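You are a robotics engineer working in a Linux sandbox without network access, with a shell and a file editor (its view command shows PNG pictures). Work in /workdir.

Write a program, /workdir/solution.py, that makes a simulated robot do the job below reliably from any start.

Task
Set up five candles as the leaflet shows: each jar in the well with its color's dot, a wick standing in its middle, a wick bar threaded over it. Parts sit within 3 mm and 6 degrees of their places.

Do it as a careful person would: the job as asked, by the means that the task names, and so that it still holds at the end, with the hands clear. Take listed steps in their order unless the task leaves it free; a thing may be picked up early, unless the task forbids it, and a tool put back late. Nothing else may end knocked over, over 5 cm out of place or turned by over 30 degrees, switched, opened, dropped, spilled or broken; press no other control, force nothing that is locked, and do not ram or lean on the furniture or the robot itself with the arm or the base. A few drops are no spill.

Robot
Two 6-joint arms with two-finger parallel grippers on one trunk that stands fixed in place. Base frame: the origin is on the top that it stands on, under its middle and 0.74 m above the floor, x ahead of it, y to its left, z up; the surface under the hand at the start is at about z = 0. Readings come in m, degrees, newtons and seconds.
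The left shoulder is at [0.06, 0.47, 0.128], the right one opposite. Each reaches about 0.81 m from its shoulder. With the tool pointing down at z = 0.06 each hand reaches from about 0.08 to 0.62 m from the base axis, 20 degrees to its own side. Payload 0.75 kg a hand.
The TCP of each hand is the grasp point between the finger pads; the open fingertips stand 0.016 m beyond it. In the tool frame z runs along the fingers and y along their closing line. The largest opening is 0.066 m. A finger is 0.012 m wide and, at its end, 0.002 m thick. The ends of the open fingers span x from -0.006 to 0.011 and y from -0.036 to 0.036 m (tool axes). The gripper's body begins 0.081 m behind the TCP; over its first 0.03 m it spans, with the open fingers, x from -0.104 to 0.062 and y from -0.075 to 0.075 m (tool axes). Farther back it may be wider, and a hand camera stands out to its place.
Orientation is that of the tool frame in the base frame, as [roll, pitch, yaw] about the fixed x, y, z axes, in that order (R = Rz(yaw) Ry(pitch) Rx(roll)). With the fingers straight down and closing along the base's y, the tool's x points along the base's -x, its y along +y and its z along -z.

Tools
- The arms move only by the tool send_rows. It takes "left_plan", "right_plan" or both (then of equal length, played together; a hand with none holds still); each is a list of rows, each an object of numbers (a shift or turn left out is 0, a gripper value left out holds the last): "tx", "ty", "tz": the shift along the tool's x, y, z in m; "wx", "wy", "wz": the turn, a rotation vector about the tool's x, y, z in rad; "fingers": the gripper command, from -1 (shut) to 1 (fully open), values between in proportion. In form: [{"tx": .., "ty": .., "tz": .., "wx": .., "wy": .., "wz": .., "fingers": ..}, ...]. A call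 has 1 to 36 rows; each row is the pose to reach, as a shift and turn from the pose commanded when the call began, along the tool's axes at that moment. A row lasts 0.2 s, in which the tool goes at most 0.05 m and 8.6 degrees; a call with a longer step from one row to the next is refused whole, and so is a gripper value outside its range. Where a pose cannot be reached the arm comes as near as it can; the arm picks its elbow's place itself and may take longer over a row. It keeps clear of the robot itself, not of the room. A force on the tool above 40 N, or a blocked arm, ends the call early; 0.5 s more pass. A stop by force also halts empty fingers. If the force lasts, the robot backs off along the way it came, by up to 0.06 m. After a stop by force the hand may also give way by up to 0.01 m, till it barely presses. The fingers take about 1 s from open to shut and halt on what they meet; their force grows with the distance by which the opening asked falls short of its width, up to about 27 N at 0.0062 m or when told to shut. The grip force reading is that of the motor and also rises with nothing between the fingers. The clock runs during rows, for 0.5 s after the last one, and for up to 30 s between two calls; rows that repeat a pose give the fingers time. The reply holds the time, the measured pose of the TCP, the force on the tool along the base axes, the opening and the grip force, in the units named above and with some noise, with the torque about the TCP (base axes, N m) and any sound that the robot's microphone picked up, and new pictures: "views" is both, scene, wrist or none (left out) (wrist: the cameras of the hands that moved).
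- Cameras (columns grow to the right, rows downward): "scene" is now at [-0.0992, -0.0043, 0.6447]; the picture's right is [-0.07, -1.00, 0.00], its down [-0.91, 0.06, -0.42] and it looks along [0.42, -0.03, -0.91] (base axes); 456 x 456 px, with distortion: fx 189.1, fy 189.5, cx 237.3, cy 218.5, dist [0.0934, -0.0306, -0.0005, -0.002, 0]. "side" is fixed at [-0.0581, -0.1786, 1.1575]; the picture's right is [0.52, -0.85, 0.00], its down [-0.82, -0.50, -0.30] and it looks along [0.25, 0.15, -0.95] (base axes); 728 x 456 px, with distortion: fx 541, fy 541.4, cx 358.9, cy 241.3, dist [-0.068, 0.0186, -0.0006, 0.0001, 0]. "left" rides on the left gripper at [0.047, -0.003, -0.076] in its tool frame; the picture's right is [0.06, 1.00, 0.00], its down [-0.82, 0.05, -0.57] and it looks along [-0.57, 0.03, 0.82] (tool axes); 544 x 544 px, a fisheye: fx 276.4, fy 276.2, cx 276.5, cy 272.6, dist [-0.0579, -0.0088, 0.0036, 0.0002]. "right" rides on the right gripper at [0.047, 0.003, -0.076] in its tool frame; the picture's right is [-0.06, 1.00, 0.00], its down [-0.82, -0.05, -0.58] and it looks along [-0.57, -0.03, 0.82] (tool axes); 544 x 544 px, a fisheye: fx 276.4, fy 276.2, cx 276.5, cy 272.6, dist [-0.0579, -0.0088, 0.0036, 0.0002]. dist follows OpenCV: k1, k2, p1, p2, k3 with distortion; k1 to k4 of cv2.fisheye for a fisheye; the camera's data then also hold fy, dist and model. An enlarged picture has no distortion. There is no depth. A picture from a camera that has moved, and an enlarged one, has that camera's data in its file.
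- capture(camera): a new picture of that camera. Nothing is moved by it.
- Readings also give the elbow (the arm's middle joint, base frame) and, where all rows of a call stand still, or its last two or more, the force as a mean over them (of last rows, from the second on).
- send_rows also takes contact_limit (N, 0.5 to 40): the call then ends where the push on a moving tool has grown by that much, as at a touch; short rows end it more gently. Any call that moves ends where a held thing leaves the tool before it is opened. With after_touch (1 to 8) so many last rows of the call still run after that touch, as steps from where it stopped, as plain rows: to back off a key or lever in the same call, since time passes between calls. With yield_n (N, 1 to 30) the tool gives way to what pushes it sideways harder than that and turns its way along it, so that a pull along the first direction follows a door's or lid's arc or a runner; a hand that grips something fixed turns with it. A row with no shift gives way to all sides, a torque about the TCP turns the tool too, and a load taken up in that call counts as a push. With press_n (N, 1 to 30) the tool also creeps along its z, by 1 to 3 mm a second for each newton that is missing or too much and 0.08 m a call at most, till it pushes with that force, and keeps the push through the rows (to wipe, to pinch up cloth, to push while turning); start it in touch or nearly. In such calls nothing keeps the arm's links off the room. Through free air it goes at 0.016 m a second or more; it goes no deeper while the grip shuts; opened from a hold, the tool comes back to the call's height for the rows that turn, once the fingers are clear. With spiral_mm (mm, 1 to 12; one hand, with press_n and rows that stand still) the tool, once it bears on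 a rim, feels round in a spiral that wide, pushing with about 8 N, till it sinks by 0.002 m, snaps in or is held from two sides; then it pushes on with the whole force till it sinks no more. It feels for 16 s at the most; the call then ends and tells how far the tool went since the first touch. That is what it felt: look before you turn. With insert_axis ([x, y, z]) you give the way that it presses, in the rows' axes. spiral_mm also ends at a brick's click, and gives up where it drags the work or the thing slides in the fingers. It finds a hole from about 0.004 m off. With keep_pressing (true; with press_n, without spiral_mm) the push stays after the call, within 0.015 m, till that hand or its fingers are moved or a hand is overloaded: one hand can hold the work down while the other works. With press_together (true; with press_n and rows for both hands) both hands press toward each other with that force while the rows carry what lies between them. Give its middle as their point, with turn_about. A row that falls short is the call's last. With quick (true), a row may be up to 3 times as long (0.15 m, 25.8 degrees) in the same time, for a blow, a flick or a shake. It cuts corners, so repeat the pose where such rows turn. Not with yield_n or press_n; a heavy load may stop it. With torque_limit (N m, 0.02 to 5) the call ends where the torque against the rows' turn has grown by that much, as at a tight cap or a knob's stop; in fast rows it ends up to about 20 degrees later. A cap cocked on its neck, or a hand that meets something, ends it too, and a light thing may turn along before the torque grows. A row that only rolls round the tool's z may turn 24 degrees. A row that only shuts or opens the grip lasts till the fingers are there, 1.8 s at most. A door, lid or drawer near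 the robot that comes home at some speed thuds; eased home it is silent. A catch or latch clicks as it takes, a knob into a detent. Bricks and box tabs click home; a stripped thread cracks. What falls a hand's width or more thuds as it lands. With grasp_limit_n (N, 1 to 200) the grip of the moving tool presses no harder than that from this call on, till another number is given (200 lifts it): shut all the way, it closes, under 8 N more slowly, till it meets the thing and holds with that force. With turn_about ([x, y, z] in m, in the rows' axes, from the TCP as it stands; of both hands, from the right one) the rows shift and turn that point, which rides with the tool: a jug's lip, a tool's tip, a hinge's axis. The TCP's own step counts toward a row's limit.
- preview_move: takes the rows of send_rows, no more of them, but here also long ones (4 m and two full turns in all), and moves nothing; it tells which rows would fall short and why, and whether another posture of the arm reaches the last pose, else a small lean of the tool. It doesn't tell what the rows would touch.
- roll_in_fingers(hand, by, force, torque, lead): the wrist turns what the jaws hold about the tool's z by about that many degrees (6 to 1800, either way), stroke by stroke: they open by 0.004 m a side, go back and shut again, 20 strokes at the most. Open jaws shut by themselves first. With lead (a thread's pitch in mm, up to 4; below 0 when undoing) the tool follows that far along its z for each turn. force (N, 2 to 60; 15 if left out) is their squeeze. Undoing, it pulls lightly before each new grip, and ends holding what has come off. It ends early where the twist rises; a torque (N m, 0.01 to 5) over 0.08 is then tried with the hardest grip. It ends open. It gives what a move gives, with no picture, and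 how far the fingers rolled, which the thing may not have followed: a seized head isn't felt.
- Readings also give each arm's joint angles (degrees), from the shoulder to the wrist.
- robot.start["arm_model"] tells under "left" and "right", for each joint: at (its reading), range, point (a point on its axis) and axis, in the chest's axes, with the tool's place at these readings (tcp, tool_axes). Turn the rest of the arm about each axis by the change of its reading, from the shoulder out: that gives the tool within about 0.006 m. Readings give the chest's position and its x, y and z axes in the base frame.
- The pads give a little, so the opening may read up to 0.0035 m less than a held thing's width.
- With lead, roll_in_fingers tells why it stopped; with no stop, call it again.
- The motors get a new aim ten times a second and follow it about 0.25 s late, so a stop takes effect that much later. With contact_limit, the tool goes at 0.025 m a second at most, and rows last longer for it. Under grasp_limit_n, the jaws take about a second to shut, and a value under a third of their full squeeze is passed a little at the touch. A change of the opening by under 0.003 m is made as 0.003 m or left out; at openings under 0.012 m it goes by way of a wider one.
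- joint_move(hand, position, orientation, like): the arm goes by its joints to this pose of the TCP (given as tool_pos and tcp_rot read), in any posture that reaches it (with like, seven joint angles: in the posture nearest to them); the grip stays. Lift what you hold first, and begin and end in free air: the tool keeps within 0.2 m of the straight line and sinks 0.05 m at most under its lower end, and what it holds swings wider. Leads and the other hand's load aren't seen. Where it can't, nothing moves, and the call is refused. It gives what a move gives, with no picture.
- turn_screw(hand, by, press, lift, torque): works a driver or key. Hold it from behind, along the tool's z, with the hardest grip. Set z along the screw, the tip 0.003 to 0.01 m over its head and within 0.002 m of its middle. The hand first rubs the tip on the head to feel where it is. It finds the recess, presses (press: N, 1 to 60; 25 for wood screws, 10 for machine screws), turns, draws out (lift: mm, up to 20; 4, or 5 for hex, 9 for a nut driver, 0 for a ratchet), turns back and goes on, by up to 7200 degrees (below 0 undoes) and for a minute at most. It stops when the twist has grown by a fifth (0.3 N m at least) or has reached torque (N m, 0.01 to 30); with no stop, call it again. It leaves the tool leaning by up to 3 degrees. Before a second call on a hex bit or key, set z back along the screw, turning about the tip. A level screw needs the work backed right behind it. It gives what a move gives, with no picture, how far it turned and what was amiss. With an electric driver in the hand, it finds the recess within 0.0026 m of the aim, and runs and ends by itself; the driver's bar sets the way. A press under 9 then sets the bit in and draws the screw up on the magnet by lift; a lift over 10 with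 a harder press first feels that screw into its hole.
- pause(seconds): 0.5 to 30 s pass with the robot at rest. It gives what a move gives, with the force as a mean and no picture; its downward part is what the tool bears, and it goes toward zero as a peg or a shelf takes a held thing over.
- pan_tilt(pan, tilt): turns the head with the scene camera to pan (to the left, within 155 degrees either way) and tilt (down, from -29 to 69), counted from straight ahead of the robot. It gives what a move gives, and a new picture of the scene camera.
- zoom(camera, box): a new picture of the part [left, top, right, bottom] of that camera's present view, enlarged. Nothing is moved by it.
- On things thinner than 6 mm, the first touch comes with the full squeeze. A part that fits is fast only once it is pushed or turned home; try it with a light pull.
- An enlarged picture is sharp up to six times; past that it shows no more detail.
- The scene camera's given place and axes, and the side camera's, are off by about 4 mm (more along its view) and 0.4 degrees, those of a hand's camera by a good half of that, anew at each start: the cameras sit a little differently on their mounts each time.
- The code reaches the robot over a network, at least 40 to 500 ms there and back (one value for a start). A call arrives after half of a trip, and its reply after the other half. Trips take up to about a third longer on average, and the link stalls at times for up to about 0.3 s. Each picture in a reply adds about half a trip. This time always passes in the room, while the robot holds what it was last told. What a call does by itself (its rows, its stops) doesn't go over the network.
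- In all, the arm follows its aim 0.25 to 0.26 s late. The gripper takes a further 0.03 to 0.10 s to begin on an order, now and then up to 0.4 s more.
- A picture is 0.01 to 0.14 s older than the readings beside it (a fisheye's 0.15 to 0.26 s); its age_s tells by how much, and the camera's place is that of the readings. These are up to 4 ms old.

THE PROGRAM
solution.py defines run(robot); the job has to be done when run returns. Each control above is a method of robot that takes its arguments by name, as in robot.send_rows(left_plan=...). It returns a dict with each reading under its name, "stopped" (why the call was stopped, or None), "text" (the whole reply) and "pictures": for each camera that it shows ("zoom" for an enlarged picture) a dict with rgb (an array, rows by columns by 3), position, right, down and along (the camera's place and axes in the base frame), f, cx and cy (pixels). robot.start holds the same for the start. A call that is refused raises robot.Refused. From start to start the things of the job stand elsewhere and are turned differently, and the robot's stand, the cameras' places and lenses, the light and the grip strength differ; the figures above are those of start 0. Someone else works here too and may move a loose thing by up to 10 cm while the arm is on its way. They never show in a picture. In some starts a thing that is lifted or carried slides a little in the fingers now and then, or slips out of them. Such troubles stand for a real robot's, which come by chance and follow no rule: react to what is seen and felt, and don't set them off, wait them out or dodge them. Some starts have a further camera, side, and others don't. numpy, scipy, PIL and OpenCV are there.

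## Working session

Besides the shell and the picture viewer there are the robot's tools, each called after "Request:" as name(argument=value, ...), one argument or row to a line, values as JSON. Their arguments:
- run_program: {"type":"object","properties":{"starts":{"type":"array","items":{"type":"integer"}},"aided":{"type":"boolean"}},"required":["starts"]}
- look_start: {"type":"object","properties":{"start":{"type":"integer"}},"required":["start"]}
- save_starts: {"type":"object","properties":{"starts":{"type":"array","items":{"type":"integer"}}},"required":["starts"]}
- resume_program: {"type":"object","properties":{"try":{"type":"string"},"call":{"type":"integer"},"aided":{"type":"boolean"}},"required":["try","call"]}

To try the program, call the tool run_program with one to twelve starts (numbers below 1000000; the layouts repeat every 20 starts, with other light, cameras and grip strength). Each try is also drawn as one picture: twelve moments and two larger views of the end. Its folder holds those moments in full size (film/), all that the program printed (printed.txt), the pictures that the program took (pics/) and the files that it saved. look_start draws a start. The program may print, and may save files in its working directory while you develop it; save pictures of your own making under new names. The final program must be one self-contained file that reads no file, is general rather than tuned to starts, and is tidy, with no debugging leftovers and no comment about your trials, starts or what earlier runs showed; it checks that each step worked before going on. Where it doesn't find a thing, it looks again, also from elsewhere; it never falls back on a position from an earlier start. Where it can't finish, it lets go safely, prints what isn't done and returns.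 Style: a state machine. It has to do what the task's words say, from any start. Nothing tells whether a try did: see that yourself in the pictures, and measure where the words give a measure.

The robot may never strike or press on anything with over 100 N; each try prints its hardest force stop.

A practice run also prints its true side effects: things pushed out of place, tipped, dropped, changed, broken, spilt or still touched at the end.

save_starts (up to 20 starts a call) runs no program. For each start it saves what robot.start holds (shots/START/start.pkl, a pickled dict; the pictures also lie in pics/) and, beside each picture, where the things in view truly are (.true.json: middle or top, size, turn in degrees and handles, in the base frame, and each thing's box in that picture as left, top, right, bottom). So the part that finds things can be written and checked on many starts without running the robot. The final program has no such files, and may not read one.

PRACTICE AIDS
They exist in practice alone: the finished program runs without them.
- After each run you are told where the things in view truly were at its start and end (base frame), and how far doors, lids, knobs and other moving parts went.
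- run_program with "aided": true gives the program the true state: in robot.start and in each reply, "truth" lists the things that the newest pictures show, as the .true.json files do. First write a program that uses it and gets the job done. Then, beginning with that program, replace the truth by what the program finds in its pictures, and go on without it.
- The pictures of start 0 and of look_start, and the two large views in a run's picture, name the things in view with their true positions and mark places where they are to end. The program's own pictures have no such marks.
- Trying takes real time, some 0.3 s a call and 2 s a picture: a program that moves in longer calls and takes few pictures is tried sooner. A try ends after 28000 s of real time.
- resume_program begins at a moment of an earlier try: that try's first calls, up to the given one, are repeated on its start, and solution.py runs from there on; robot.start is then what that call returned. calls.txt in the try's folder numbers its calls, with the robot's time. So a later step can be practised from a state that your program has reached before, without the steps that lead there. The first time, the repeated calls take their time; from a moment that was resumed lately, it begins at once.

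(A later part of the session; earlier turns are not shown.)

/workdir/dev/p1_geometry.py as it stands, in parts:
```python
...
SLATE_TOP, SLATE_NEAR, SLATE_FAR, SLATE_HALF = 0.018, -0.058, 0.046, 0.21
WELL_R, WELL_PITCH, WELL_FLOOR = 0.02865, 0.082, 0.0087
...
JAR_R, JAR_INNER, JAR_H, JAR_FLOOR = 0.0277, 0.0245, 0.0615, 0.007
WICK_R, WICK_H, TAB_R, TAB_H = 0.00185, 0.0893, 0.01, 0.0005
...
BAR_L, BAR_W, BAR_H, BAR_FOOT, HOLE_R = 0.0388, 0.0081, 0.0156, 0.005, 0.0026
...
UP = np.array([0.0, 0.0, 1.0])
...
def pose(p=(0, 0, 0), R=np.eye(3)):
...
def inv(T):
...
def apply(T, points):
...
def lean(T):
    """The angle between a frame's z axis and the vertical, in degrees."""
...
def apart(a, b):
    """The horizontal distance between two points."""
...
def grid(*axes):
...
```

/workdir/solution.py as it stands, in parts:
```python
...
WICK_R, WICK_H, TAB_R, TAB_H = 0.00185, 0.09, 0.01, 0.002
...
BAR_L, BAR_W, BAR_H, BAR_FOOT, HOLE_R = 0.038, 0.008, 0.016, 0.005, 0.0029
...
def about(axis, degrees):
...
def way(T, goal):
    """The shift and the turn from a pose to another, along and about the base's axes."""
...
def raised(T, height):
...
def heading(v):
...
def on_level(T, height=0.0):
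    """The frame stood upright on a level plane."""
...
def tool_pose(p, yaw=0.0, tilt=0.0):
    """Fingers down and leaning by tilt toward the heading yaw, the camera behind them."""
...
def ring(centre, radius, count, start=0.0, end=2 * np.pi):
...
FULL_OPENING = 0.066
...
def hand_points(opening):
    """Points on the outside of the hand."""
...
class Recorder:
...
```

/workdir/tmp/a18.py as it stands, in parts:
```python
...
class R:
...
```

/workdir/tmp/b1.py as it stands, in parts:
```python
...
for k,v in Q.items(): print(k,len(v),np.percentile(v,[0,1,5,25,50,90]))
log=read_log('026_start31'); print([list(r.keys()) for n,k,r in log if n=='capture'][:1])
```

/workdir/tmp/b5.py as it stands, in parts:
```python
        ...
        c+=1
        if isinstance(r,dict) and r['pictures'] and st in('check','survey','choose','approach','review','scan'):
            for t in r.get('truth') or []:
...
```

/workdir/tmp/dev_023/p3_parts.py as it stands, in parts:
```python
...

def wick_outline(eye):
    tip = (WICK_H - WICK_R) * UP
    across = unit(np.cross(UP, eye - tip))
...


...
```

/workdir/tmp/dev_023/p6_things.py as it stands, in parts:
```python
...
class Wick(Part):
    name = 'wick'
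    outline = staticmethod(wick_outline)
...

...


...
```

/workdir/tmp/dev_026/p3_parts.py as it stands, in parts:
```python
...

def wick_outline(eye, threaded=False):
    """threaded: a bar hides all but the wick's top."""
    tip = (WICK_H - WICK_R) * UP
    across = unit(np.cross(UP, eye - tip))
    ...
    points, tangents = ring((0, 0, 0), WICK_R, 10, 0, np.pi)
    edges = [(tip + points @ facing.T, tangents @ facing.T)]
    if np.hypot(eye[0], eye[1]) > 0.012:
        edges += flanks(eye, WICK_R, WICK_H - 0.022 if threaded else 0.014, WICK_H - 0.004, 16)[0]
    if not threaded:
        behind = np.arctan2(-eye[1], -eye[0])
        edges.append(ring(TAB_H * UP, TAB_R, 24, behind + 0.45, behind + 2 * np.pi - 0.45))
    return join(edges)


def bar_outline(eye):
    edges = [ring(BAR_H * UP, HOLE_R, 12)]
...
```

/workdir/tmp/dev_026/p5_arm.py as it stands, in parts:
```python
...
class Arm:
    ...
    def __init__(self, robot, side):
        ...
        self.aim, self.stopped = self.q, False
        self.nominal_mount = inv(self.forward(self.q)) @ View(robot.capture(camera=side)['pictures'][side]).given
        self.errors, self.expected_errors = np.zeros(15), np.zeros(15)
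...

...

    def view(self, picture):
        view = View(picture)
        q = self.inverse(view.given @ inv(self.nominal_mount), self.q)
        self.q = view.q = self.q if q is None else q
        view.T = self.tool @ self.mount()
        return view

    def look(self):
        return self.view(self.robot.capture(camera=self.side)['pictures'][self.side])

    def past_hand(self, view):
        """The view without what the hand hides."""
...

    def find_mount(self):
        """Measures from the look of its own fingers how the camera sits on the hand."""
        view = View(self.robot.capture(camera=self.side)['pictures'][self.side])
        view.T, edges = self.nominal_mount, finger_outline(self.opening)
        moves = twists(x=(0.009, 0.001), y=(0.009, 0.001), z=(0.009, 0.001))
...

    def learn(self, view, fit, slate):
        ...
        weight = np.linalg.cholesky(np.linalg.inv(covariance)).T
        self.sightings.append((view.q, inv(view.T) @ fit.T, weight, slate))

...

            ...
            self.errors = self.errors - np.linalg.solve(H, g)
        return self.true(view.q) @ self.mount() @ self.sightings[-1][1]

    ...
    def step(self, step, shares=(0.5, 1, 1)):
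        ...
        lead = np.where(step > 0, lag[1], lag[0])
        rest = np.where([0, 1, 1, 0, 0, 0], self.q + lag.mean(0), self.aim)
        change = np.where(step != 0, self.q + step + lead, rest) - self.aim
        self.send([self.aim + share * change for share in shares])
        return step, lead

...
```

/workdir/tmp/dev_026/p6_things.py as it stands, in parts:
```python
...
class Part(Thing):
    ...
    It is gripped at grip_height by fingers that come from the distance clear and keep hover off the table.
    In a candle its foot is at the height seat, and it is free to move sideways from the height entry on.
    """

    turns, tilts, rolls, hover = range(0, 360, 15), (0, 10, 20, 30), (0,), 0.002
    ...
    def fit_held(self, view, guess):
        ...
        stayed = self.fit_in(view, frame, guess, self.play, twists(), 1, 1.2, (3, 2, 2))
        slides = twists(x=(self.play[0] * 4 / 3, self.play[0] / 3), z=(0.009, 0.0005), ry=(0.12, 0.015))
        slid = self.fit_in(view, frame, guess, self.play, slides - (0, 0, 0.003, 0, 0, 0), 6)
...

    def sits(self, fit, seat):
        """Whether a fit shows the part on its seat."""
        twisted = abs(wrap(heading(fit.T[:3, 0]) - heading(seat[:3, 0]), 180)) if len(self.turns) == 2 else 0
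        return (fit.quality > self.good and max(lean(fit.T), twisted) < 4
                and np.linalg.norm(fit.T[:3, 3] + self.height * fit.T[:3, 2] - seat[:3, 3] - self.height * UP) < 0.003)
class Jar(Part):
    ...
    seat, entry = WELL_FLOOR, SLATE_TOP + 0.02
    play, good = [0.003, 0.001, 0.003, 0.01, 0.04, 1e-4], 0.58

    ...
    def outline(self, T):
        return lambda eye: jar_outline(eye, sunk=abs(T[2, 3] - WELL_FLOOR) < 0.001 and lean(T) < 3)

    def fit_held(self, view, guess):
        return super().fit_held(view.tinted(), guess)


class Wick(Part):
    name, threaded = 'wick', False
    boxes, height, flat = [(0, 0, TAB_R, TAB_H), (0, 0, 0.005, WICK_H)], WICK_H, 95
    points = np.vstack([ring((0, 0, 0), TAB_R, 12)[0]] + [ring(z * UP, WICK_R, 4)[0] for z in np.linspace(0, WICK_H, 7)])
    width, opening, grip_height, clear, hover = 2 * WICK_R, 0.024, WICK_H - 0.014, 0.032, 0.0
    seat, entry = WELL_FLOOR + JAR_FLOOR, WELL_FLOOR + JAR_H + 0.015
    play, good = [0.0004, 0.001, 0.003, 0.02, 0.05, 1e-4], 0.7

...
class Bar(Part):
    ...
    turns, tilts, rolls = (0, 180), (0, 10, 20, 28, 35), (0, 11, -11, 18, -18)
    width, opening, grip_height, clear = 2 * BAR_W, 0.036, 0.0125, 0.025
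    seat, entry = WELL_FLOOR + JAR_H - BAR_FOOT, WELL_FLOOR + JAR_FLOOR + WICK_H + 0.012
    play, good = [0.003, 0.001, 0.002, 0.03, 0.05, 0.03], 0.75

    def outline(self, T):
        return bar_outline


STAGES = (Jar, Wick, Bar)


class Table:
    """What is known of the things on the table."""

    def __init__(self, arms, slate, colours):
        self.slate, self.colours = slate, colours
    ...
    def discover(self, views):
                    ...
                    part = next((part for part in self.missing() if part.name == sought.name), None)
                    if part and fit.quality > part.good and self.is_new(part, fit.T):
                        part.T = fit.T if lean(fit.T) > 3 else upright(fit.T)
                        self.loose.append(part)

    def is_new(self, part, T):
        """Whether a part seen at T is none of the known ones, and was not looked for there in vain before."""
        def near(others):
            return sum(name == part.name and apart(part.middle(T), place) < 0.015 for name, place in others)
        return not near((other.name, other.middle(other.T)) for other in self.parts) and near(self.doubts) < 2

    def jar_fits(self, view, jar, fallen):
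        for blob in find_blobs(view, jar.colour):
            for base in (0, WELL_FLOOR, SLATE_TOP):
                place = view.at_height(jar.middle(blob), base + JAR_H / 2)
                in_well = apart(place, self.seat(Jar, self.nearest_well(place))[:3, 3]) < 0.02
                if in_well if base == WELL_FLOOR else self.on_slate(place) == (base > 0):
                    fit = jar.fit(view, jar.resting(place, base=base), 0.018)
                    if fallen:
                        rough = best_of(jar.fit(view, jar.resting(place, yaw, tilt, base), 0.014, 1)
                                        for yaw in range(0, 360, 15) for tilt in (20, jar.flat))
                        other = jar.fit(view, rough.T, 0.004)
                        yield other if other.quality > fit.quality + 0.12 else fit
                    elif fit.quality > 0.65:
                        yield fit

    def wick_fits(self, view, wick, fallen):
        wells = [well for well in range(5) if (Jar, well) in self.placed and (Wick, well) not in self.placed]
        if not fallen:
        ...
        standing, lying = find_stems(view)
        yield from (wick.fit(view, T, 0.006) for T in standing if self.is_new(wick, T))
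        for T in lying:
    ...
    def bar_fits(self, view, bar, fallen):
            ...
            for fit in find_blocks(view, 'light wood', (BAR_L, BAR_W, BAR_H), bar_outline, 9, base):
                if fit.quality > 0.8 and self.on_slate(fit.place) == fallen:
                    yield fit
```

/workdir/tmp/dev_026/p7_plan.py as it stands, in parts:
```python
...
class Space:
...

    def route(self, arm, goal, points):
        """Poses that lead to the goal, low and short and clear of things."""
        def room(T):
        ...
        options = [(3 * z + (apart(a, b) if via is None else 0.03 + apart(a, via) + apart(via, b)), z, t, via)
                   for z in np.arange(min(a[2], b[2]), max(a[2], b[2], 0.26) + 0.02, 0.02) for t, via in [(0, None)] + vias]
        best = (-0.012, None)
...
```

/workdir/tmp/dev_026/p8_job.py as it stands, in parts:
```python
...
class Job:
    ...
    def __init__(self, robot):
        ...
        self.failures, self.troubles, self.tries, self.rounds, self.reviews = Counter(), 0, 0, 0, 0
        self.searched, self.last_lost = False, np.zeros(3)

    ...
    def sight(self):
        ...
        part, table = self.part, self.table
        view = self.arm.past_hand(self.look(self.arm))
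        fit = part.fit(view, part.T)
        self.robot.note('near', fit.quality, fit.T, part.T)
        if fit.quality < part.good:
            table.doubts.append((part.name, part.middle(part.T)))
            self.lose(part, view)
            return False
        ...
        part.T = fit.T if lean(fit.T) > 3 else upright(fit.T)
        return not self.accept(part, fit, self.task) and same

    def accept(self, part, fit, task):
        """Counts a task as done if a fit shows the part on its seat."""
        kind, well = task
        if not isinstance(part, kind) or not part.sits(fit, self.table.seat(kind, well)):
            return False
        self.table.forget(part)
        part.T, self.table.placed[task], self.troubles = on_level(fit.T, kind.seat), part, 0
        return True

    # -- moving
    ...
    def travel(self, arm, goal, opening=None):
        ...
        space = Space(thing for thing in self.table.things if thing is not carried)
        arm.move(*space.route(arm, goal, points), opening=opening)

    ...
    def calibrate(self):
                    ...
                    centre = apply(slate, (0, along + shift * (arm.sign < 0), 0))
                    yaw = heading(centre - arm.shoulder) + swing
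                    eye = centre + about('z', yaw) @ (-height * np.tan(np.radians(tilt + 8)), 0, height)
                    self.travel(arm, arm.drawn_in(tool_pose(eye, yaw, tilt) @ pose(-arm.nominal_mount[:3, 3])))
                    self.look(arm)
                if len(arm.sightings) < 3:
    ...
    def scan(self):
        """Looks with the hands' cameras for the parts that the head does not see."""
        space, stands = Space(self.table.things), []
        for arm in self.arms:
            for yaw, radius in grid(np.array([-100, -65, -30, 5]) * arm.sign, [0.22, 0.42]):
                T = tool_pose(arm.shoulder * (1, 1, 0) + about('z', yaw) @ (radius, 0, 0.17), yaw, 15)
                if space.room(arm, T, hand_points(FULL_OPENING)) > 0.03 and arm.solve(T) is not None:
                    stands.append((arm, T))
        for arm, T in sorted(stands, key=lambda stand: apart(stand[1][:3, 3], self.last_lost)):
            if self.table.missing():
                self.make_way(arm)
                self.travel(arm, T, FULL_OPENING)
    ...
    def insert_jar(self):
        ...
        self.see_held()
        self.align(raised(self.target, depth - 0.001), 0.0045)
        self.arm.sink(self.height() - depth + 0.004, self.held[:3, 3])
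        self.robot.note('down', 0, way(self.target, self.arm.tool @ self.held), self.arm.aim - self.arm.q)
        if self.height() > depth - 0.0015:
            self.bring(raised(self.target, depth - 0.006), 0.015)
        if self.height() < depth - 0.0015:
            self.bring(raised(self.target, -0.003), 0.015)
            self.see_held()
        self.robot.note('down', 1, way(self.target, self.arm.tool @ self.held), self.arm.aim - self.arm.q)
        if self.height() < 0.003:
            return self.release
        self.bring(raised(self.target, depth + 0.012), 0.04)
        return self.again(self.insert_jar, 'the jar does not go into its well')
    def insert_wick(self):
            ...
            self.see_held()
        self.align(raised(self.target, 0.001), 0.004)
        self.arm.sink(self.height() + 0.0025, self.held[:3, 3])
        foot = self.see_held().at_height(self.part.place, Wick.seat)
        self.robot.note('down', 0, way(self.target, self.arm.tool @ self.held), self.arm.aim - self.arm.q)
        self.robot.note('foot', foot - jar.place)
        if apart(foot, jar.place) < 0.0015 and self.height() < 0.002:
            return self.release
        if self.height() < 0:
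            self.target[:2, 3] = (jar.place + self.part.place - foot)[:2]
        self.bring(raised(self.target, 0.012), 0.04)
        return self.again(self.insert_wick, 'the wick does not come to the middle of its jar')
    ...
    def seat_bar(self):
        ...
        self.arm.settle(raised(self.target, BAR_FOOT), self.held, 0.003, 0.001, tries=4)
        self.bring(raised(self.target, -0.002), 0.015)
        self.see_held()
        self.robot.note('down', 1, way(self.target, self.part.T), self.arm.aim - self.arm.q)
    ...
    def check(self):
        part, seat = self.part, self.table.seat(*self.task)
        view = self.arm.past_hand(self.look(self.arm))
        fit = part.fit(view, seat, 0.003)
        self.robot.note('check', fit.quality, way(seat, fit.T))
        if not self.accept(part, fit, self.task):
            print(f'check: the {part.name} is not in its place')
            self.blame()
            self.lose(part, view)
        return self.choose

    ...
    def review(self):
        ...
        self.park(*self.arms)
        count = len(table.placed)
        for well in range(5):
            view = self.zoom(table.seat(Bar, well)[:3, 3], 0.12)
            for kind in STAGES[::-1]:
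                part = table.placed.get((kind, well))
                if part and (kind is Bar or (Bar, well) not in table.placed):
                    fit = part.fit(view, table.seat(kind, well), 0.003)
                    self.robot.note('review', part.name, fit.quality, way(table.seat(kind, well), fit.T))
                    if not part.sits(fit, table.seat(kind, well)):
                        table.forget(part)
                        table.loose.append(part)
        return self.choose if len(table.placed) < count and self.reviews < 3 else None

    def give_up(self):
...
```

```bash
cd /workdir/dev; cat > /tmp/ed.py <<'EOF'
def sub(f,a,b):
    s=open('/workdir/dev/'+f).read(); assert s.count(a)==1,(f,s.count(a),a); open('/workdir/dev/'+f,'w').write(s.replace(a,b))
EOF
cat > /tmp/e1.py <<'EOF'
from ed import sub
f='p5_arm.py'
sub(f,'''    def view(self, picture):
        view = View(picture)
        q = self.inverse(view.given @ inv(self.nominal_mount), self.q)
        self.q = view.q = self.q if q is None else q
        view.T = self.tool @ self.mount()
        return view

    def look(self):
        return self.view(self.robot.capture(camera=self.side)['pictures'][self.side])
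''','''    def capture(self):
        return View(self.robot.capture(camera=self.side)['pictures'][self.side])

    def look(self):
        view = self.capture()
        view.T = self.tool @ self.mount()
        return view
''')
sub(f,"inv(self.forward(self.q)) @ View(robot.capture(camera=side)['pictures'][side]).given","inv(self.forward(self.q)) @ self.capture().given")
sub(f,"""        view = View(self.robot.capture(camera=self.side)['pictures'][self.side])
        view.T, edges""","""        view = self.capture()
        view.T, edges""")
sub(f,"self.sightings.append((view.q, ","self.sightings.append((self.q, ")
sub(f,"return self.true(view.q) @ self.mount() @ self.sightings[-1][1]","return self.tool @ self.mount() @ self.sightings[-1][1]")
sub(f,'''        rest = np.where([0, 1, 1, 0, 0, 0], self.q + lag.mean(0), self.aim)
        change = np.where(step != 0, self.q + step + lead, rest) - self.aim
''','''        change = self.q + np.where(step != 0, step + lead, lag.mean(0)) - self.aim
''')
f='p6_things.py'
sub(f,"""        return lambda eye: jar_outline(eye, sunk=abs(T[2, 3] - WELL_FLOOR) < 0.001 and lean(T) < 3)
""","""        return lambda eye: jar_outline(eye, sunk=0.005 < T[2, 3] < SLATE_TOP - 0.002 and lean(T) < 20)
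""")
sub(f,"ry=(0.12, 0.015))","ry=(0.18, 0.015))")
sub(f,"""    def jar_fits(self, view, jar, fallen):
        for blob in find_blobs(view, jar.colour):
            for base in (0, WELL_FLOOR, SLATE_TOP):
                place = view.at_height(jar.middle(blob), base + JAR_H / 2)
                in_well = apart(place, self.seat(Jar, self.nearest_well(place))[:3, 3]) < 0.02
                if in_well if base == WELL_FLOOR else self.on_slate(place) == (base > 0):
                    fit = jar.fit(view, jar.resting(place, base=base), 0.018)
                    if fallen:
                        rough = best_of(jar.fit(view, jar.resting(place, yaw, tilt, base), 0.014, 1)
                                        for yaw in range(0, 360, 15) for tilt in (20, jar.flat))
                        other = jar.fit(view, rough.T, 0.004)
                        yield other if other.quality > fit.quality + 0.12 else fit
                    elif fit.quality > 0.65:
                        yield fit
""","""    def jar_fits(self, view, jar, fallen):
        for blob in find_blobs(view, jar.colour):
            for base in (0, SLATE_TOP):
                place = view.at_height(jar.middle(blob), base + JAR_H / 2)
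                seat = self.seat(Jar, self.nearest_well(place))
                if base and apart(place, seat[:3, 3]) < 0.02:
                    yield jar.fit_sunk(view, seat)
                if self.on_slate(place) == (base > 0):
                    fit = jar.fit(view, jar.resting(place, base=base), 0.018)
                    if fallen:
                        rough = best_of(jar.fit(view, jar.resting(place, yaw, tilt, base), 0.014, 1)
                                        for yaw in range(0, 360, 15) for tilt in (20, jar.flat))
                        other = jar.fit(view, rough.T, 0.004)
                        yield other if other.quality > fit.quality + 0.12 else fit
                    elif fit.quality > 0.65 and apart(fit.place, seat[:3, 3]) > 0.009:
                        yield fit
""")
sub(f,"""        return super().fit_held(view.tinted(), guess)
""","""        return super().fit_held(view.tinted(), guess)

    def fit_sunk(self, view, seat):
        \"\"\"A fit of the jar in a well, where it sits or is cocked on the rim.\"\"\"
        sitting = self.fit(view, seat, 0.002)
        rough = best_of(self.fit(view, self.resting(seat[:3, 3], yaw, tilt, WELL_FLOOR), 0.004, 1)
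                        for yaw in range(0, 360, 24) for tilt in (10, 16))
        cocked = self.fit(view, rough.T, 0.002)
        return sitting if self.sits(sitting, seat) and sitting.quality > cocked.quality - 0.08 else cocked
""")
EOF
cd /tmp; python3 e1.py; cd /workdir/tmp; cat > b6.py <<'EOF'
from a3 import *
# jar in well: fit_sunk on hand and head views, against the truth
for name,lo,hi,cols in (('026_start36',236,500,['purple']),('026_start36',236,300,['red','green']),('026_start31',200,300,['red','blue'])):
    log=read_log(name); sv=[r for n,k,r in log if n=='note' and r[0]=='survey'][0]; slate,colours=sv[1],sv[2]
    arms=[Arm(Start(log),s) for s in('left','right')]; table=Table(arms,slate,colours); n=0
    for h in held_views(name,('view',)):
        if lo<=h['call']<=hi and h['state'] in('check','survey','approach','scan','choose'):
            v=mkview(h)
            if h['mount'] is not None: v=v.without([apply(v.T@inv(h['mount']),hull) for hull in hand_hulls(h['opening'])])
            for c in cols:
                t=[t for t in h['truth'] if t['name'].startswith(c) and t['centre'][2]>0.035]
                seat=table.seat(Jar,colours.index(c))
                if t and v.sees(v.pixels(seat[:3,3][None]))[0] and n<16:
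                    n+=1; t0=time.time(); jar=Jar(c); fits=list(table.jar_fits(v,jar,False)); s=jar.fit(v,seat,0.002)
                    print(name[-2:],h['call'],h['p']['file'][-9:-4],c,t[0].get('tilt'),f'sit q{s.quality:.2f} {jar.sits(s,seat)}',[f'q{f.quality:.2f} lean{lean(f.T):.0f} {fm(jar.middle(f.T)-t[0]["centre"],1000)}' for f in fits],f'{time.time()-t0:.1f}s')
EOF
python3 b6.py
```

```text
36 237 right purple 10 sit q0.35 False ['q0.98 lean12 [-2.6 -1.9 0.8]'] 1.3s
36 240 right purple 10 sit q0.62 False ['q0.97 lean10 [-2.9 -2.4 -0.4]'] 1.2s
36 243 right purple 10 sit q0.44 False ['q0.97 lean10 [-3.6 -2.4 -0.0]'] 1.2s
36 247 _zoom purple 10 sit q0.56 False ['q0.72 lean7 [-4.8 -2.2 2.4]'] 1.0s
36 248 _zoom purple 10 sit q0.57 False ['q0.76 lean7 [-4.5 -2.5 1.2]'] 1.0s
36 250 right purple 10 sit q0.62 False ['q0.94 lean10 [-2.6 -1.9 -0.9]'] 1.1s
36 252 right purple 10 sit q0.47 False ['q0.71 lean11 [-0.5 -4.4 0.9]'] 1.2s
36 254 right purple 10 sit q0.54 False ['q0.66 lean16 [-3.7 -4.8 3.1]'] 1.3s
36 257 right purple 10 sit q0.55 False ['q0.93 lean9 [-3.3 -3.1 0.5]'] 1.2s
36 262 _zoom purple 10 sit q0.57 False ['q0.71 lean7 [-5.0 -2.1 2.6]'] 1.0s
36 263 _zoom purple 10 sit q0.58 False ['q0.76 lean8 [-4.6 -2.4 1.1]'] 1.0s
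36 265 right purple 10 sit q0.62 False ['q0.93 lean10 [-3.0 -2.0 -0.6]'] 1.4s
36 267 right purple 10 sit q0.47 False ['q0.68 lean11 [-0.9 -4.4 1.0]'] 1.1s
36 271 right purple 10 sit q0.57 False ['q0.77 lean8 [-5.4 -2.4 0.6]'] 1.2s
36 274 right purple 10 sit q0.50 False ['q0.94 lean10 [-2.5 -2.8 0.2]'] 1.3s
36 279 _zoom purple 10 sit q0.54 False ['q0.72 lean7 [-5.0 -2.2 2.5]'] 0.8s
36 246 _zoom red 0 sit q0.63 True ['q0.72 lean6 [-2.9 -4.0 4.3]'] 0.9s
36 247 _zoom red 0 sit q0.61 True ['q0.61 lean0 [-3.5 -2.6 0.0]'] 0.8s
36 247 _zoom green 0 sit q0.69 True ['q0.69 lean0 [-4.5 -2.5 0.1]'] 0.8s
36 248 _zoom green 0 sit q0.69 True ['q0.69 lean0 [-4.6 -2.5 -0.1]'] 0.7s
36 250 right green 0 sit q0.56 False ['q0.42 lean10 [-3.9 -13.5 4.8]'] 1.3s
36 252 right red 0 sit q0.36 False ['q0.33 lean5 [0.5 6.8 5.0]'] 1.1s
36 252 right green 0 sit q0.83 False ['q0.88 lean3 [-2.6 -3.4 -1.6]'] 1.0s
36 257 right green 0 sit q0.80 False ['q0.79 lean1 [-2.1 -1.1 -2.0]'] 1.1s
36 261 _zoom red 0 sit q0.62 True ['q0.72 lean6 [-2.8 -3.9 4.1]'] 0.8s
36 262 _zoom red 0 sit q0.62 True ['q0.62 lean0 [-3.5 -2.6 -0.0]'] 0.8s
36 262 _zoom green 0 sit q0.71 True ['q0.71 lean0 [-4.5 -2.5 0.1]'] 0.7s
36 263 _zoom green 0 sit q0.68 True ['q0.68 lean0 [-4.6 -2.5 -0.0]'] 0.8s
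36 265 right green 0 sit q0.58 True ['q0.75 lean15 [-2.6 -3.3 5.6]'] 1.1s
36 267 right red 0 sit q0.33 False ['q0.25 lean13 [1.3 7.5 5.3]'] 1.1s
36 267 right green 0 sit q0.83 False ['q0.88 lean3 [-2.8 -3.6 -1.7]'] 1.4s
36 274 right green 0 sit q0.86 False ['q0.74 lean1 [-6.0 -4.9 3.0]'] 1.2s
31 208 right blue 0 sit q0.79 True ['q0.79 lean0 [-2.9 -5.9 -1.4]'] 1.3s
31 211 right blue 0 sit q0.82 True ['q0.82 lean0 [-2.4 -7.0 0.3]'] 1.2s
31 213 right blue 0 sit q0.82 True ['q0.82 lean0 [-2.4 -6.6 0.3]'] 1.1s
31 234 right red 0 sit q0.92 True ['q0.92 lean1 [-1.0 -6.0 -0.7]'] 0.9s
31 238 right blue 0 sit q0.75 True ['q0.75 lean0 [-2.1 -6.7 -0.5]'] 0.9s
31 240 right blue 0 sit q0.71 True ['q0.71 lean0 [-2.3 -6.8 -0.0]'] 1.0s
31 265 right blue 0 sit q0.65 False ['q0.68 lean4 [0.8 -7.0 2.9]'] 1.0s
31 267 right blue 0 sit q0.71 True ['q0.83 lean3 [1.2 -7.8 3.6]'] 1.0s
31 286 right blue 0 sit q0.90 True ['q0.90 lean1 [-2.3 -6.6 -0.8]'] 1.0s
31 289 right blue 0 sit q0.70 True ['q0.70 lean0 [-4.4 -5.7 -2.7]'] 0.9s
31 291 right blue 0 sit q0.72 False ['q0.81 lean3 [0.6 -8.3 3.2]'] 1.0s
```

```bash
cd /workdir/tmp; cat > b7.py <<'EOF'
from a3 import *
class TW(Wick):
    def outline(self,T): return lambda eye: wick_outline(eye,True)
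rows=[]; ims=[]
for run in sorted(glob.glob('/workdir/runs/026*'))+glob.glob('/workdir/runs/023_start2[24]'):
    name=run.split('/')[-1]; log=read_log(name); sv=[r for n,k,r in log if n=='note' and r[0]=='survey'][0]; slate=sv[1]
    wells={}; c=0
    for n,k,r in log[1:]:
        if n!='note': c+=1
        elif r[0]=='state': wells[c]=r[4]
    for h in held_views(name,('check',)):
        if h['name']!='bar': continue
        well=wells[max(c for c in wells if c<h['call'])]
        v=mkview(h); v=v.without([apply(v.T@inv(h['mount']),hull) for hull in hand_hulls(h['opening'])])
        seat=slate@pose((0,well_place(well)[1],Wick.seat)); w=TW()
        f=w.fit(v,seat,0.003); neg=[w.fit(v,seat@pose(d),0.003).quality for d in((0.012,0,0),(-0.012,0,0),(0,0.009,0),(0,-0.009,0))]
        eye=apply(inv(seat),v.T[:3,3])
        t=min([t for t in h['truth'] if 'waxed' in t['name']],key=lambda t:apart(t['centre'],seat[:3,3]))
        rows.append((int(name[:3]),int(name[-2:]),h['call'],f.quality,f.seen.sum(),max(neg),np.linalg.norm(apply(f.T,WICK_H*UP)-apply(seat,WICK_H*UP))*1000,np.hypot(*eye[:2])*1000,eye[2]*1000,t.get('tilt') or 0))
        if len(rows)%9==1 or f.quality<0.6:
            im=draw(v,f.T,w.outline(0),k=2); ims.append(crop(im,v,apply(seat,0.07*UP),160,2))
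rows=np.array(rows); print(rows[np.argsort(rows[:,3])][:16]); print(np.percentile(rows[:,[3,5,6]],[0,10,50,90,100],axis=0))
mont(ims[:12],'a.png',4,320)
EOF
python3 b7.py
```

```text
[[ 23.    22.   699.     0.48  42.     0.81   4.26  47.56 182.5   16.  ]
 [ 23.    24.   509.     0.5   42.     0.67   2.36  45.93 182.06  28.  ]
 [ 23.    24.   383.     0.52  42.     0.88   1.72  66.01 169.75  37.  ]
 [ 26.    36.   580.     0.55  42.     0.81   1.15  62.17 165.9    0.  ]
 [ 26.    34.   508.     0.55  42.     0.81   1.44  62.99 170.02   1.  ]
 [ 26.    40.   682.     0.57  42.     0.55   1.35  67.19 169.11   0.  ]
 [ 26.    43.   814.     0.6   42.     0.64   1.63  67.96 169.13   0.  ]
 [ 26.    33.   599.     0.6   42.     0.81   0.61  67.16 165.58   0.  ]
 [ 26.    44.   887.     0.6   42.     0.76   2.43  68.84 166.73   0.  ]
 [ 26.    40.   824.     0.6   42.     0.74   0.76  63.09 168.56   0.  ]
 [ 26.    37.   546.     0.6   42.     0.57   1.96  44.26 177.24   0.  ]
 [ 23.    22.   745.     0.62  42.     0.71   2.38  48.29 179.99  29.  ]
 [ 26.    44.   832.     0.62  42.     0.55   1.03  65.36 168.28   0.  ]
 [ 26.    38.   457.     0.64  42.     0.83   5.55  41.69 177.76   0.  ]
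 [ 26.    34.   483.     0.64  42.     0.81   2.36  45.47 175.7    0.  ]
 [ 26.    35.   443.     0.64  42.     0.69   0.77  46.3  180.6    1.  ]]
[[ 0.48  0.48  0.28]
 [ 0.6   0.58  0.8 ]
 [ 0.83  0.69  1.53]
 [ 0.95  0.81  2.89]
 [ 1.    0.95 12.71]]
```

View /workdir/tmp/a.png

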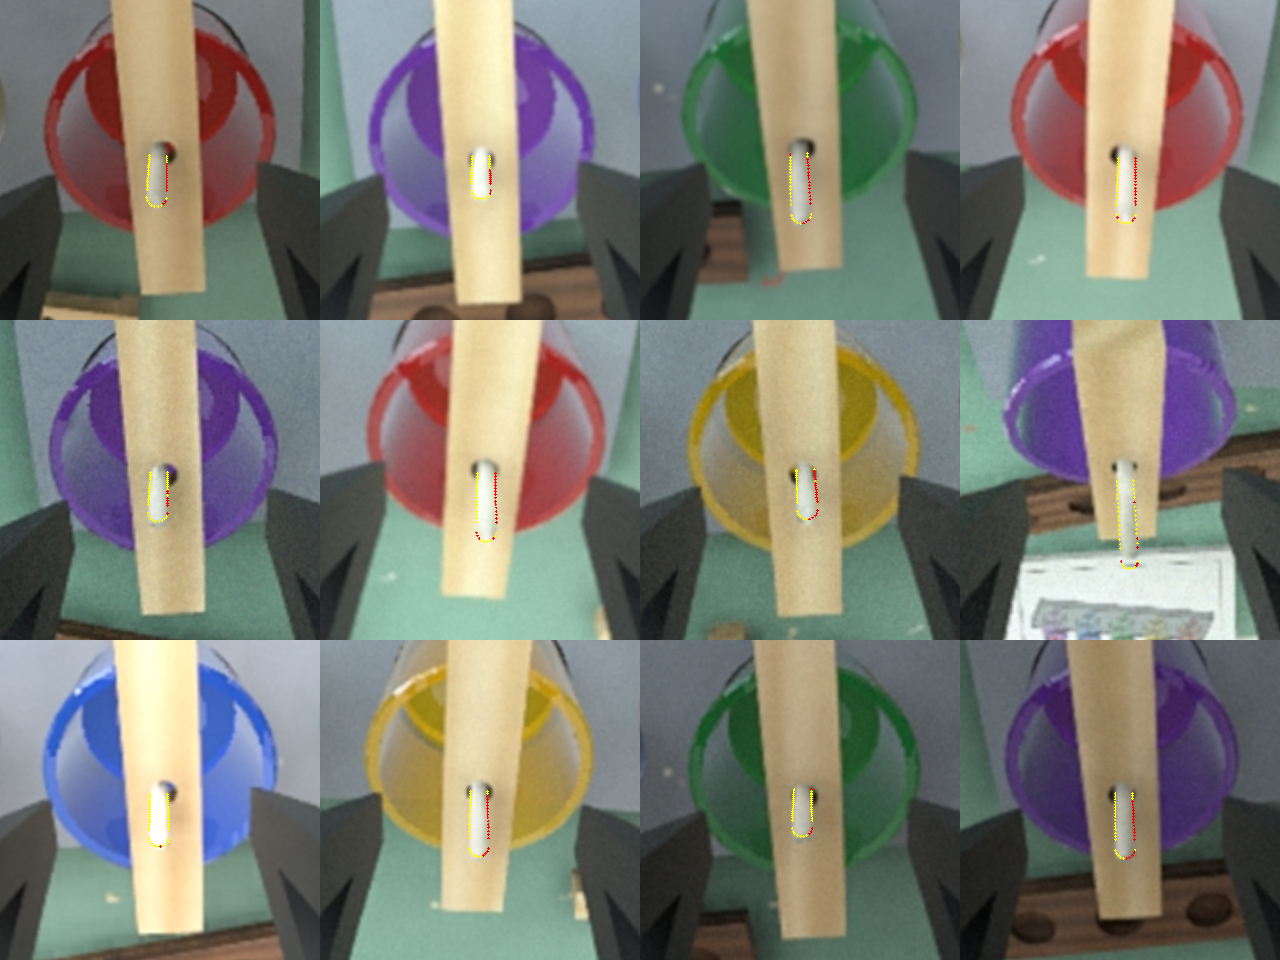

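```bash
cd /workdir/tmp; cat > b8.py <<'EOF'
from a3 import *
def pierced(view,T):
    pale=view.smooth.min(-1); steps=np.arange(-0.002,0.0021,0.0005)
    stems=grid(steps,steps,BAR_H+np.linspace(0.004,0.02,8)).reshape(-1,8,3)
    wood=grid(np.linspace(-0.03,0.03,9),[-0.005,0.005],[BAR_H])
    return sample(pale,view.pixels(apply(T,stems))).min(1).max()/np.median(sample(pale,view.pixels(apply(T,wood))))
P=[];N=[]
for run in sorted(glob.glob('/workdir/runs/026*'))+glob.glob('/workdir/runs/023_start2[24]'):
    name=run.split('/')[-1]; log=read_log(name); sv=[r for n,k,r in log if n=='note' and r[0]=='survey'][0]; slate=sv[1]
    wells={}; c=0
    for n,k,r in log[1:]:
        if n!='note': c+=1
        elif r[0]=='state': wells[c]=r[4]
    for h in held_views(name,('check','near')):
        if h['name']!='bar': continue
        v=mkview(h)
        if h['note'][0]=='near':
            if h['note'][2][2,3]<0.01: N.append(pierced(v,h['note'][2]))
            continue
        well=wells[max(c for c in wells if c<h['call'])]
        seat=slate@pose((0,well_place(well)[1],Bar.seat)); f=Bar().fit(v,seat,0.003)
        t=min([t for t in h['truth'] if 'waxed' in t['name']],key=lambda t:apart(t['centre'],seat[:3,3]))
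        P.append((pierced(v,f.T),int(name[:3]),int(name[-2:]),h['call'],t.get('tilt') or 0))
P=np.array(P); print(P[np.argsort(P[:,0])][:12]); print(len(P),np.percentile(P[:,0],[25,50,100]),len(N),np.percentile(N,[0,50,90,99,100]))
EOF
python3 b8.py
```

```text
[[  0.8   23.    24.   509.    28.  ]
 [  1.08  23.    22.   699.    16.  ]
 [  1.14  23.    24.   383.    37.  ]
 [  1.17  23.    22.   745.    29.  ]
 [  1.17  26.    32.   649.     0.  ]
 [  1.18  26.    31.   523.     0.  ]
 [  1.24  26.    33.   635.     0.  ]
 [  1.28  26.    39.   534.     0.  ]
 [  1.29  26.    32.   615.     1.  ]
 [  1.29  26.    38.   552.     0.  ]
 [  1.29  26.    43.   814.     0.  ]
 [  1.32  26.    37.   508.     0.  ]]
76 [1.37 1.45 1.64] 174 [0.95 1.09 1.14 1.15 1.17]
```

```bash
cd /workdir/tmp; python3 - <<'EOF'
s=open('b8.py').read()
s=s.replace("pale=view.smooth.min(-1);","pale=view.smooth.min(-1)/(view.smooth.max(-1)+20);")
open('b8.py','w').write(s)
EOF
python3 b8.py
```

```text
[[  0.94  23.    24.   509.    28.  ]
 [  1.07  23.    22.   699.    16.  ]
 [  1.09  23.    24.   383.    37.  ]
 [  1.12  23.    22.   745.    29.  ]
 [  1.26  26.    32.   547.     0.  ]
 [  1.28  26.    39.   534.     0.  ]
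 [  1.28  26.    33.   829.     0.  ]
 [  1.29  26.    33.   527.     0.  ]
 [  1.3   26.    33.   768.     0.  ]
 [  1.3   26.    34.   658.     0.  ]
 [  1.31  26.    34.   538.     1.  ]
 [  1.31  26.    34.   598.     0.  ]]
76 [1.34 1.38 1.46] 174 [0.97 1.07 1.1  1.13 1.14]
```

```bash
cat > /tmp/e2.py <<'EOF'
from ed import sub
f='p5_arm.py'
sub(f,'''    def past_hand(self, view):''','''    def overlooking(self, place, swing, tilt, height):
        """The tool's pose for a view of a place from a height, swung aside from the line to the shoulder."""
        yaw = heading(place - self.shoulder) + swing
        eye = place * (1, 1, 0) + about('z', yaw) @ (-height * np.tan(np.radians(tilt + 8)), 0, height)
        return self.drawn_in(tool_pose(eye, yaw, tilt) @ pose(-self.nominal_mount[:3, 3]))

    def past_hand(self, view):''')
f='p6_things.py'
sub(f,"""    In a candle its foot is at the height seat, and it is free to move sideways from the height entry on.
""","""    In a candle its foot is at the height seat, and it is free to move sideways from the height entry on.
    A fit of the quality good shows that it is where it was known to be; to find it anew takes the quality sure.
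""")
sub(f,'''    def sits(self, fit, seat):
        """Whether a fit shows the part on its seat."""''','''    def sits(self, fit, seat, slack=0.0):
        """Whether a fit, whose quality may fall short by slack, shows the part on its seat."""''')
sub(f,"return (fit.quality > self.good and max(","return (fit.quality > self.good - slack and max(")
sub(f,"play, good = [0.003, 0.001, 0.003, 0.01, 0.04, 1e-4], 0.58","play, good, sure = [0.003, 0.001, 0.003, 0.01, 0.04, 1e-4], 0.58, 0.6")
sub(f,"play, good = [0.0004, 0.001, 0.003, 0.02, 0.05, 1e-4], 0.7","play, good, sure = [0.0001, 0.001, 0.003, 0.02, 0.05, 1e-4], 0.62, 0.7")
sub(f,"play, good = [0.003, 0.001, 0.002, 0.03, 0.05, 0.03], 0.75","play, good, sure = [0.003, 0.001, 0.002, 0.03, 0.05, 0.03], 0.75, 0.8")
sub(f,"name, threaded = 'wick', False","name = 'wick'")
sub(f,"2 * BAR_W, 0.036, 0.0125, 0.025","2 * BAR_W, 0.028, 0.0125, 0.025")
sub(f,'''        return bar_outline
''','''        return bar_outline

    def pierced(self, view):
        """Whether a view shows a stem, paler than the wood, that stands out of the bar's hole."""
        pale, steps = view.smooth.min(-1) / (view.smooth.max(-1) + 20), np.arange(-0.002, 0.0021, 0.0005)
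        stems = grid(steps, steps, BAR_H + np.linspace(0.004, 0.02, 8)).reshape(-1, 8, 3)
        wood = grid(np.linspace(-0.03, 0.03, 9), [-0.005, 0.005], [BAR_H])
        stems, wood = (sample(pale, view.pixels(apply(self.T, points))) for points in (stems, wood))
        return stems.min(1).max() > 1.19 * np.median(wood)
''')
sub(f,"""                    if part and fit.quality > part.good and self.is_new(part, fit.T):
""","""                    if part and fit.quality > part.sure and self.is_new(part, fit.T, fit.quality > 0.88):
""")
sub(f,'''    def is_new(self, part, T):
        """Whether a part seen at T is none of the known ones, and was not looked for there in vain before."""''','''    def is_new(self, part, T, certain=True):
        """Whether a part seen at T is none of the known ones nor, if uncertain, one looked for there in vain."""''')
sub(f,"for other in self.parts) and near(self.doubts) < 2","for other in self.parts) and (certain or near(self.doubts) < 2)")
sub(f,"yield from (wick.fit(view, T, 0.006) for T in standing if self.is_new(wick, T))","yield from (wick.fit(view, T, 0.006) for T in standing if self.is_new(wick, T) and not self.on_slate(T[:3, 3]))")
sub(f,"if fit.quality > 0.8 and self.on_slate(fit.place) == fallen:","if self.on_slate(fit.place) == fallen:")
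f='p3_parts.py'
sub(f,'''def wick_outline(eye, threaded=False):
    """threaded: a bar hides all but the wick's top."""
''','''def wick_outline(eye):
''')
sub(f,'''    edges = [(tip + points @ facing.T, tangents @ facing.T)]
    if np.hypot(eye[0], eye[1]) > 0.012:
        edges += flanks(eye, WICK_R, WICK_H - 0.022 if threaded else 0.014, WICK_H - 0.004, 16)[0]
    if not threaded:
        behind = np.arctan2(-eye[1], -eye[0])
        edges.append(ring(TAB_H * UP, TAB_R, 24, behind + 0.45, behind + 2 * np.pi - 0.45))
''','''    behind = np.arctan2(-eye[1], -eye[0])
    edges = [(tip + points @ facing.T, tangents @ facing.T),
             ring(TAB_H * UP, TAB_R, 24, behind + 0.45, behind + 2 * np.pi - 0.45)]
    if np.hypot(eye[0], eye[1]) > 0.012:
        edges += flanks(eye, WICK_R, 0.014, WICK_H - 0.004, 16)[0]
''')
f='p7_plan.py'
sub(f,'''    def route(self, arm, goal, points):
        """Poses that lead to the goal, low and short and clear of things."""''','''    def route(self, arm, goal, points, floor):
        """Poses that lead to the goal, short, clear of things and as low as the height floor allows."""''')
sub(f,"np.arange(min(a[2], b[2]), max(","np.arange(max(min(a[2], b[2]), floor), max(")
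f='p8_job.py'
sub(f,"arm.move(*space.route(arm, goal, points), opening=opening)","arm.move(*space.route(arm, goal, points, 0.14 if self.table.missing() else 0), opening=opening)")
sub(f,'''        fit = part.fit(view, part.T)
        self.robot.note('near\'''','''        if self.seated(view):
            return False
        fit = part.fit(view, part.T)
        self.robot.note('near\'''')
sub(f,'''        return not self.accept(part, fit, self.task) and same

    def accept(self, part, fit, task):
        """Counts a task as done if a fit shows the part on its seat."""
        kind, well = task
        if not isinstance(part, kind) or not part.sits(fit, self.table.seat(kind, well)):
            return False
        self.table.forget(part)
        part.T, self.table.placed[task], self.troubles = on_level(fit.T, kind.seat), part, 0
        return True
''','''        return same

    def seated(self, view):
        """Whether a view shows the part on its seat. The task is then done, unless a bar has missed its wick."""
        part, table, seat = self.part, self.table, self.table.seat(*self.task)
        if not self.suits(part, self.task) or apart(part.place, seat[:3, 3]) > 0.02:
            return False
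        fit = part.fit(view, seat, 0.003)
        self.robot.note('check', fit.quality, way(seat, fit.T))
        if not part.sits(fit, seat):
            return False
        part.T = on_level(fit.T, part.seat)
        if isinstance(part, Bar) and not part.pierced(view):
            print('check: no wick stands out of the bar')
            self.blame()
            self.lose(table.placed[Wick, self.task[1]], view)
        else:
            table.forget(part)
            table.placed[self.task], self.troubles = part, 0
        return True
''')
sub(f,'''        part, seat = self.part, self.table.seat(*self.task)
        view = self.arm.past_hand(self.look(self.arm))
        fit = part.fit(view, seat, 0.003)
        self.robot.note('check', fit.quality, way(seat, fit.T))
        if not self.accept(part, fit, self.task):
            print(f'check: the {part.name} is not in its place')
            self.blame()
            self.lose(part, view)
''','''        view = self.arm.past_hand(self.look(self.arm))
        if not self.seated(view):
            print(f'check: the {self.part.name} is not in its place')
            self.blame()
            self.lose(self.part, view)
''')
sub(f,'''                    yaw = heading(centre - arm.shoulder) + swing
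                    eye = centre + about('z', yaw) @ (-height * np.tan(np.radians(tilt + 8)), 0, height)
                    self.travel(arm, arm.drawn_in(tool_pose(eye, yaw, tilt) @ pose(-arm.nominal_mount[:3, 3])))
''','''                    self.travel(arm, arm.overlooking(centre, swing, tilt, height))
''')
sub(f,'''        """Looks with the hands' cameras for the parts that the head does not see."""
        space, stands = Space(self.table.things), []
        for arm in self.arms:
            for yaw, radius in grid(np.array([-100, -65, -30, 5]) * arm.sign, [0.22, 0.42]):
                T = tool_pose(arm.shoulder * (1, 1, 0) + about('z', yaw) @ (radius, 0, 0.17), yaw, 15)
                if space.room(arm, T, hand_points(FULL_OPENING)) > 0.03 and arm.solve(T) is not None:
                    stands.append((arm, T))
        for arm, T in sorted(stands, key=lambda stand: apart(stand[1][:3, 3], self.last_lost)):
            if self.table.missing():
''','''        """Looks with the hands' cameras for the parts that the head does not see, first where one was lost."""
        space, stands = Space(self.table.things), []
        for arm in self.arms:
            stands += [(arm, tool_pose(arm.shoulder * (1, 1, 0) + about('z', yaw) @ (radius, 0, 0.17), yaw, 15))
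                       for yaw, radius in grid(np.array([-100, -65, -30, 5]) * arm.sign, [0.22, 0.42])]
        if self.last_lost is not None:
            stands.sort(key=lambda stand: apart(stand[1][:3, 3], self.last_lost))
            arm = min(self.arms, key=lambda arm: apart(arm.shoulder, self.last_lost))
            stands[:0] = [(arm, arm.overlooking(self.last_lost, swing, tilt, 0.24))
                          for swing, tilt in ((0, 0), (-60, 10), (60, 10))]
        for arm, T in stands:
            if self.table.missing() and arm.solve(T) is not None and space.room(arm, T, hand_points(FULL_OPENING)) > 0.03:
''')
sub(f,"self.searched, self.last_lost = False, np.zeros(3)","self.searched, self.last_lost = False, None")
sub(f,'''        self.align(raised(self.target, depth - 0.001), 0.0045)
        self.arm.sink(self.height() - depth + 0.004, self.held[:3, 3])
        self.robot.note('down', 0, way(self.target, self.arm.tool @ self.held), self.arm.aim - self.arm.q)
        if self.height() > depth - 0.0015:
            self.bring(raised(self.target, depth - 0.006), 0.015)
        if self.height() < depth - 0.0015:
''','''        self.align(raised(self.target, depth), 0.0035)
        self.arm.sink(self.height() - depth + 0.0045, self.held[:3, 3])
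        self.robot.note('down', 0, way(self.target, self.arm.tool @ self.held), self.arm.aim - self.arm.q)
        if self.height() < depth - 0.0015:
''')
sub(f,'''        if self.height() < 0.003:
            return self.release
''','''        if self.height() < 0.003 and lean(self.part.T) < 3:
            return self.release
''')
sub(f,'''        self.align(raised(self.target, 0.001), 0.004)
        self.arm.sink(self.height() + 0.0025, self.held[:3, 3])
        foot = self.see_held().at_height(self.part.place, Wick.seat)
''','''        self.align(raised(self.target, 0.002), 0.003)
        self.arm.sink(self.height() + 0.003, self.held[:3, 3])
        foot = self.see_held().at_height(self.part.place, Wick.seat + 0.001)
''')
sub(f,'''        if apart(foot, jar.place) < 0.0015 and self.height() < 0.002:
            return self.release
        if self.height() < 0:
            self.target[:2, 3] = (jar.place + self.part.place - foot)[:2]
''','''        if apart(foot, jar.place) < 0.0016 and self.height() < 0.002:
            return self.release
        self.target[:2, 3] = jar.place[:2] + np.clip(self.part.place - foot, -0.001, 0.001)[:2] * (self.height() < 0)
''')
sub(f,"self.bring(raised(self.target, -0.002), 0.015)\n        self.see_held()","self.bring(raised(self.target, -0.0008), 0.015)\n        self.see_held()")
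sub(f,'''        count = len(table.placed)
        for well in range(5):
            view = self.zoom(table.seat(Bar, well)[:3, 3], 0.12)
            for kind in STAGES[::-1]:
                part = table.placed.get((kind, well))
                if part and (kind is Bar or (Bar, well) not in table.placed):
                    fit = part.fit(view, table.seat(kind, well), 0.003)
                    self.robot.note('review', part.name, fit.quality, way(table.seat(kind, well), fit.T))
                    if not part.sits(fit, table.seat(kind, well)):
                        table.forget(part)
                        table.loose.append(part)
        return self.choose if len(table.placed) < count and self.reviews < 3 else None
''','''        count, topmost = len(table.placed), {well: kind for kind, well in table.placed}
        for well, kind in topmost.items():
            part, seat = table.placed[kind, well], table.seat(kind, well)
            fit = part.fit(self.zoom(seat[:3, 3], 0.12), seat, 0.003)
            self.robot.note('review', part.name, fit.quality, way(seat, fit.T))
            if not part.sits(fit, seat, 0.17):
                table.forget(part)
                table.loose.append(part)
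        return self.choose if len(table.placed) < count and self.reviews < 3 else None
''')
EOF
cd /tmp; python3 e2.py; cd /workdir; sh dev/build.sh; grep -n "accept\|view\.q\|threaded" solution.py
```

```text
(no output)
```

Request:
run_program(
  starts=[36],
  aided=true,
)

```text
start 36: the program ran to its end; ended at 807 s after 508 calls; force stops 0; side effects: none; picture: runs/027_start36/film.png
truly, at the start (base frame, m): red candle jar middle [0.279, -0.425, 0.031], turned -51.0 degrees; waxed wick middle [0.37, -0.258, 0.051], turned -75.0 degrees; wick bar middle [0.387, 0.117, 0.008], turned -102.0 degrees; yellow candle jar middle [0.347, -0.51, 0.031], turned -176.0 degrees; waxed wick middle [0.381, -0.296, 0.051], turned -75.0 degrees; wick bar middle [0.453, -0.173, 0.008], turned -19.0 degrees; green candle jar middle [0.264, 0.136, 0.031], turned 93.0 degrees; waxed wick middle [0.392, -0.335, 0.051], turned -75.0 degrees; wick bar middle [0.348, -0.131, 0.008], turned 65.0 degrees; blue candle jar middle [0.147, 0.16, 0.031], turned -88.0 degrees; waxed wick middle [0.402, -0.374, 0.051], turned -75.0 degrees; wick bar middle [0.388, -0.063, 0.008], turned 4.0 degrees; purple candle jar middle [0.467, 0.304, 0.031], turned 48.0 degrees; waxed wick middle [0.413, -0.412, 0.051], turned -75.0 degrees; wick bar middle [0.378, 0.023, 0.008], turned 107.0 degrees; pouring slate middle [0.254, -0.15, 0.009], turned -90.0 degrees
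truly, at the end (base frame, m): red candle jar middle [0.26, 0.015, 0.04], turned -7.0 degrees; waxed wick middle [0.26, 0.014, 0.061], turned -89.0 degrees; wick bar middle [0.262, -0.231, 0.074], turned 179.0 degrees; yellow candle jar middle [0.26, -0.067, 0.04], turned -102.0 degrees; waxed wick middle [0.26, -0.067, 0.061], turned -91.0 degrees; wick bar middle [0.259, -0.067, 0.074], turned 0.0 degrees; green candle jar middle [0.26, -0.149, 0.04], turned 93.0 degrees; waxed wick middle [0.26, -0.149, 0.061], turned -91.0 degrees; wick bar middle [0.261, -0.314, 0.074], turned 0.0 degrees; blue candle jar middle [0.261, -0.231, 0.04], turned -118.0 degrees; waxed wick middle [0.26, -0.314, 0.061], turned -75.0 degrees; wick bar middle [0.259, -0.149, 0.074], turned 0.0 degrees; purple candle jar middle [0.261, -0.314, 0.04], turned -58.0 degrees; waxed wick middle [0.26, -0.231, 0.061], turned 16.0 degrees; wick bar middle [0.262, 0.014, 0.074], turned -180.0 degrees; blue mosaic tile middle [0.26, 0.55, 0.008], turned -10.0 degrees
check: the green jar is not in its place
All five candles are set up.
```

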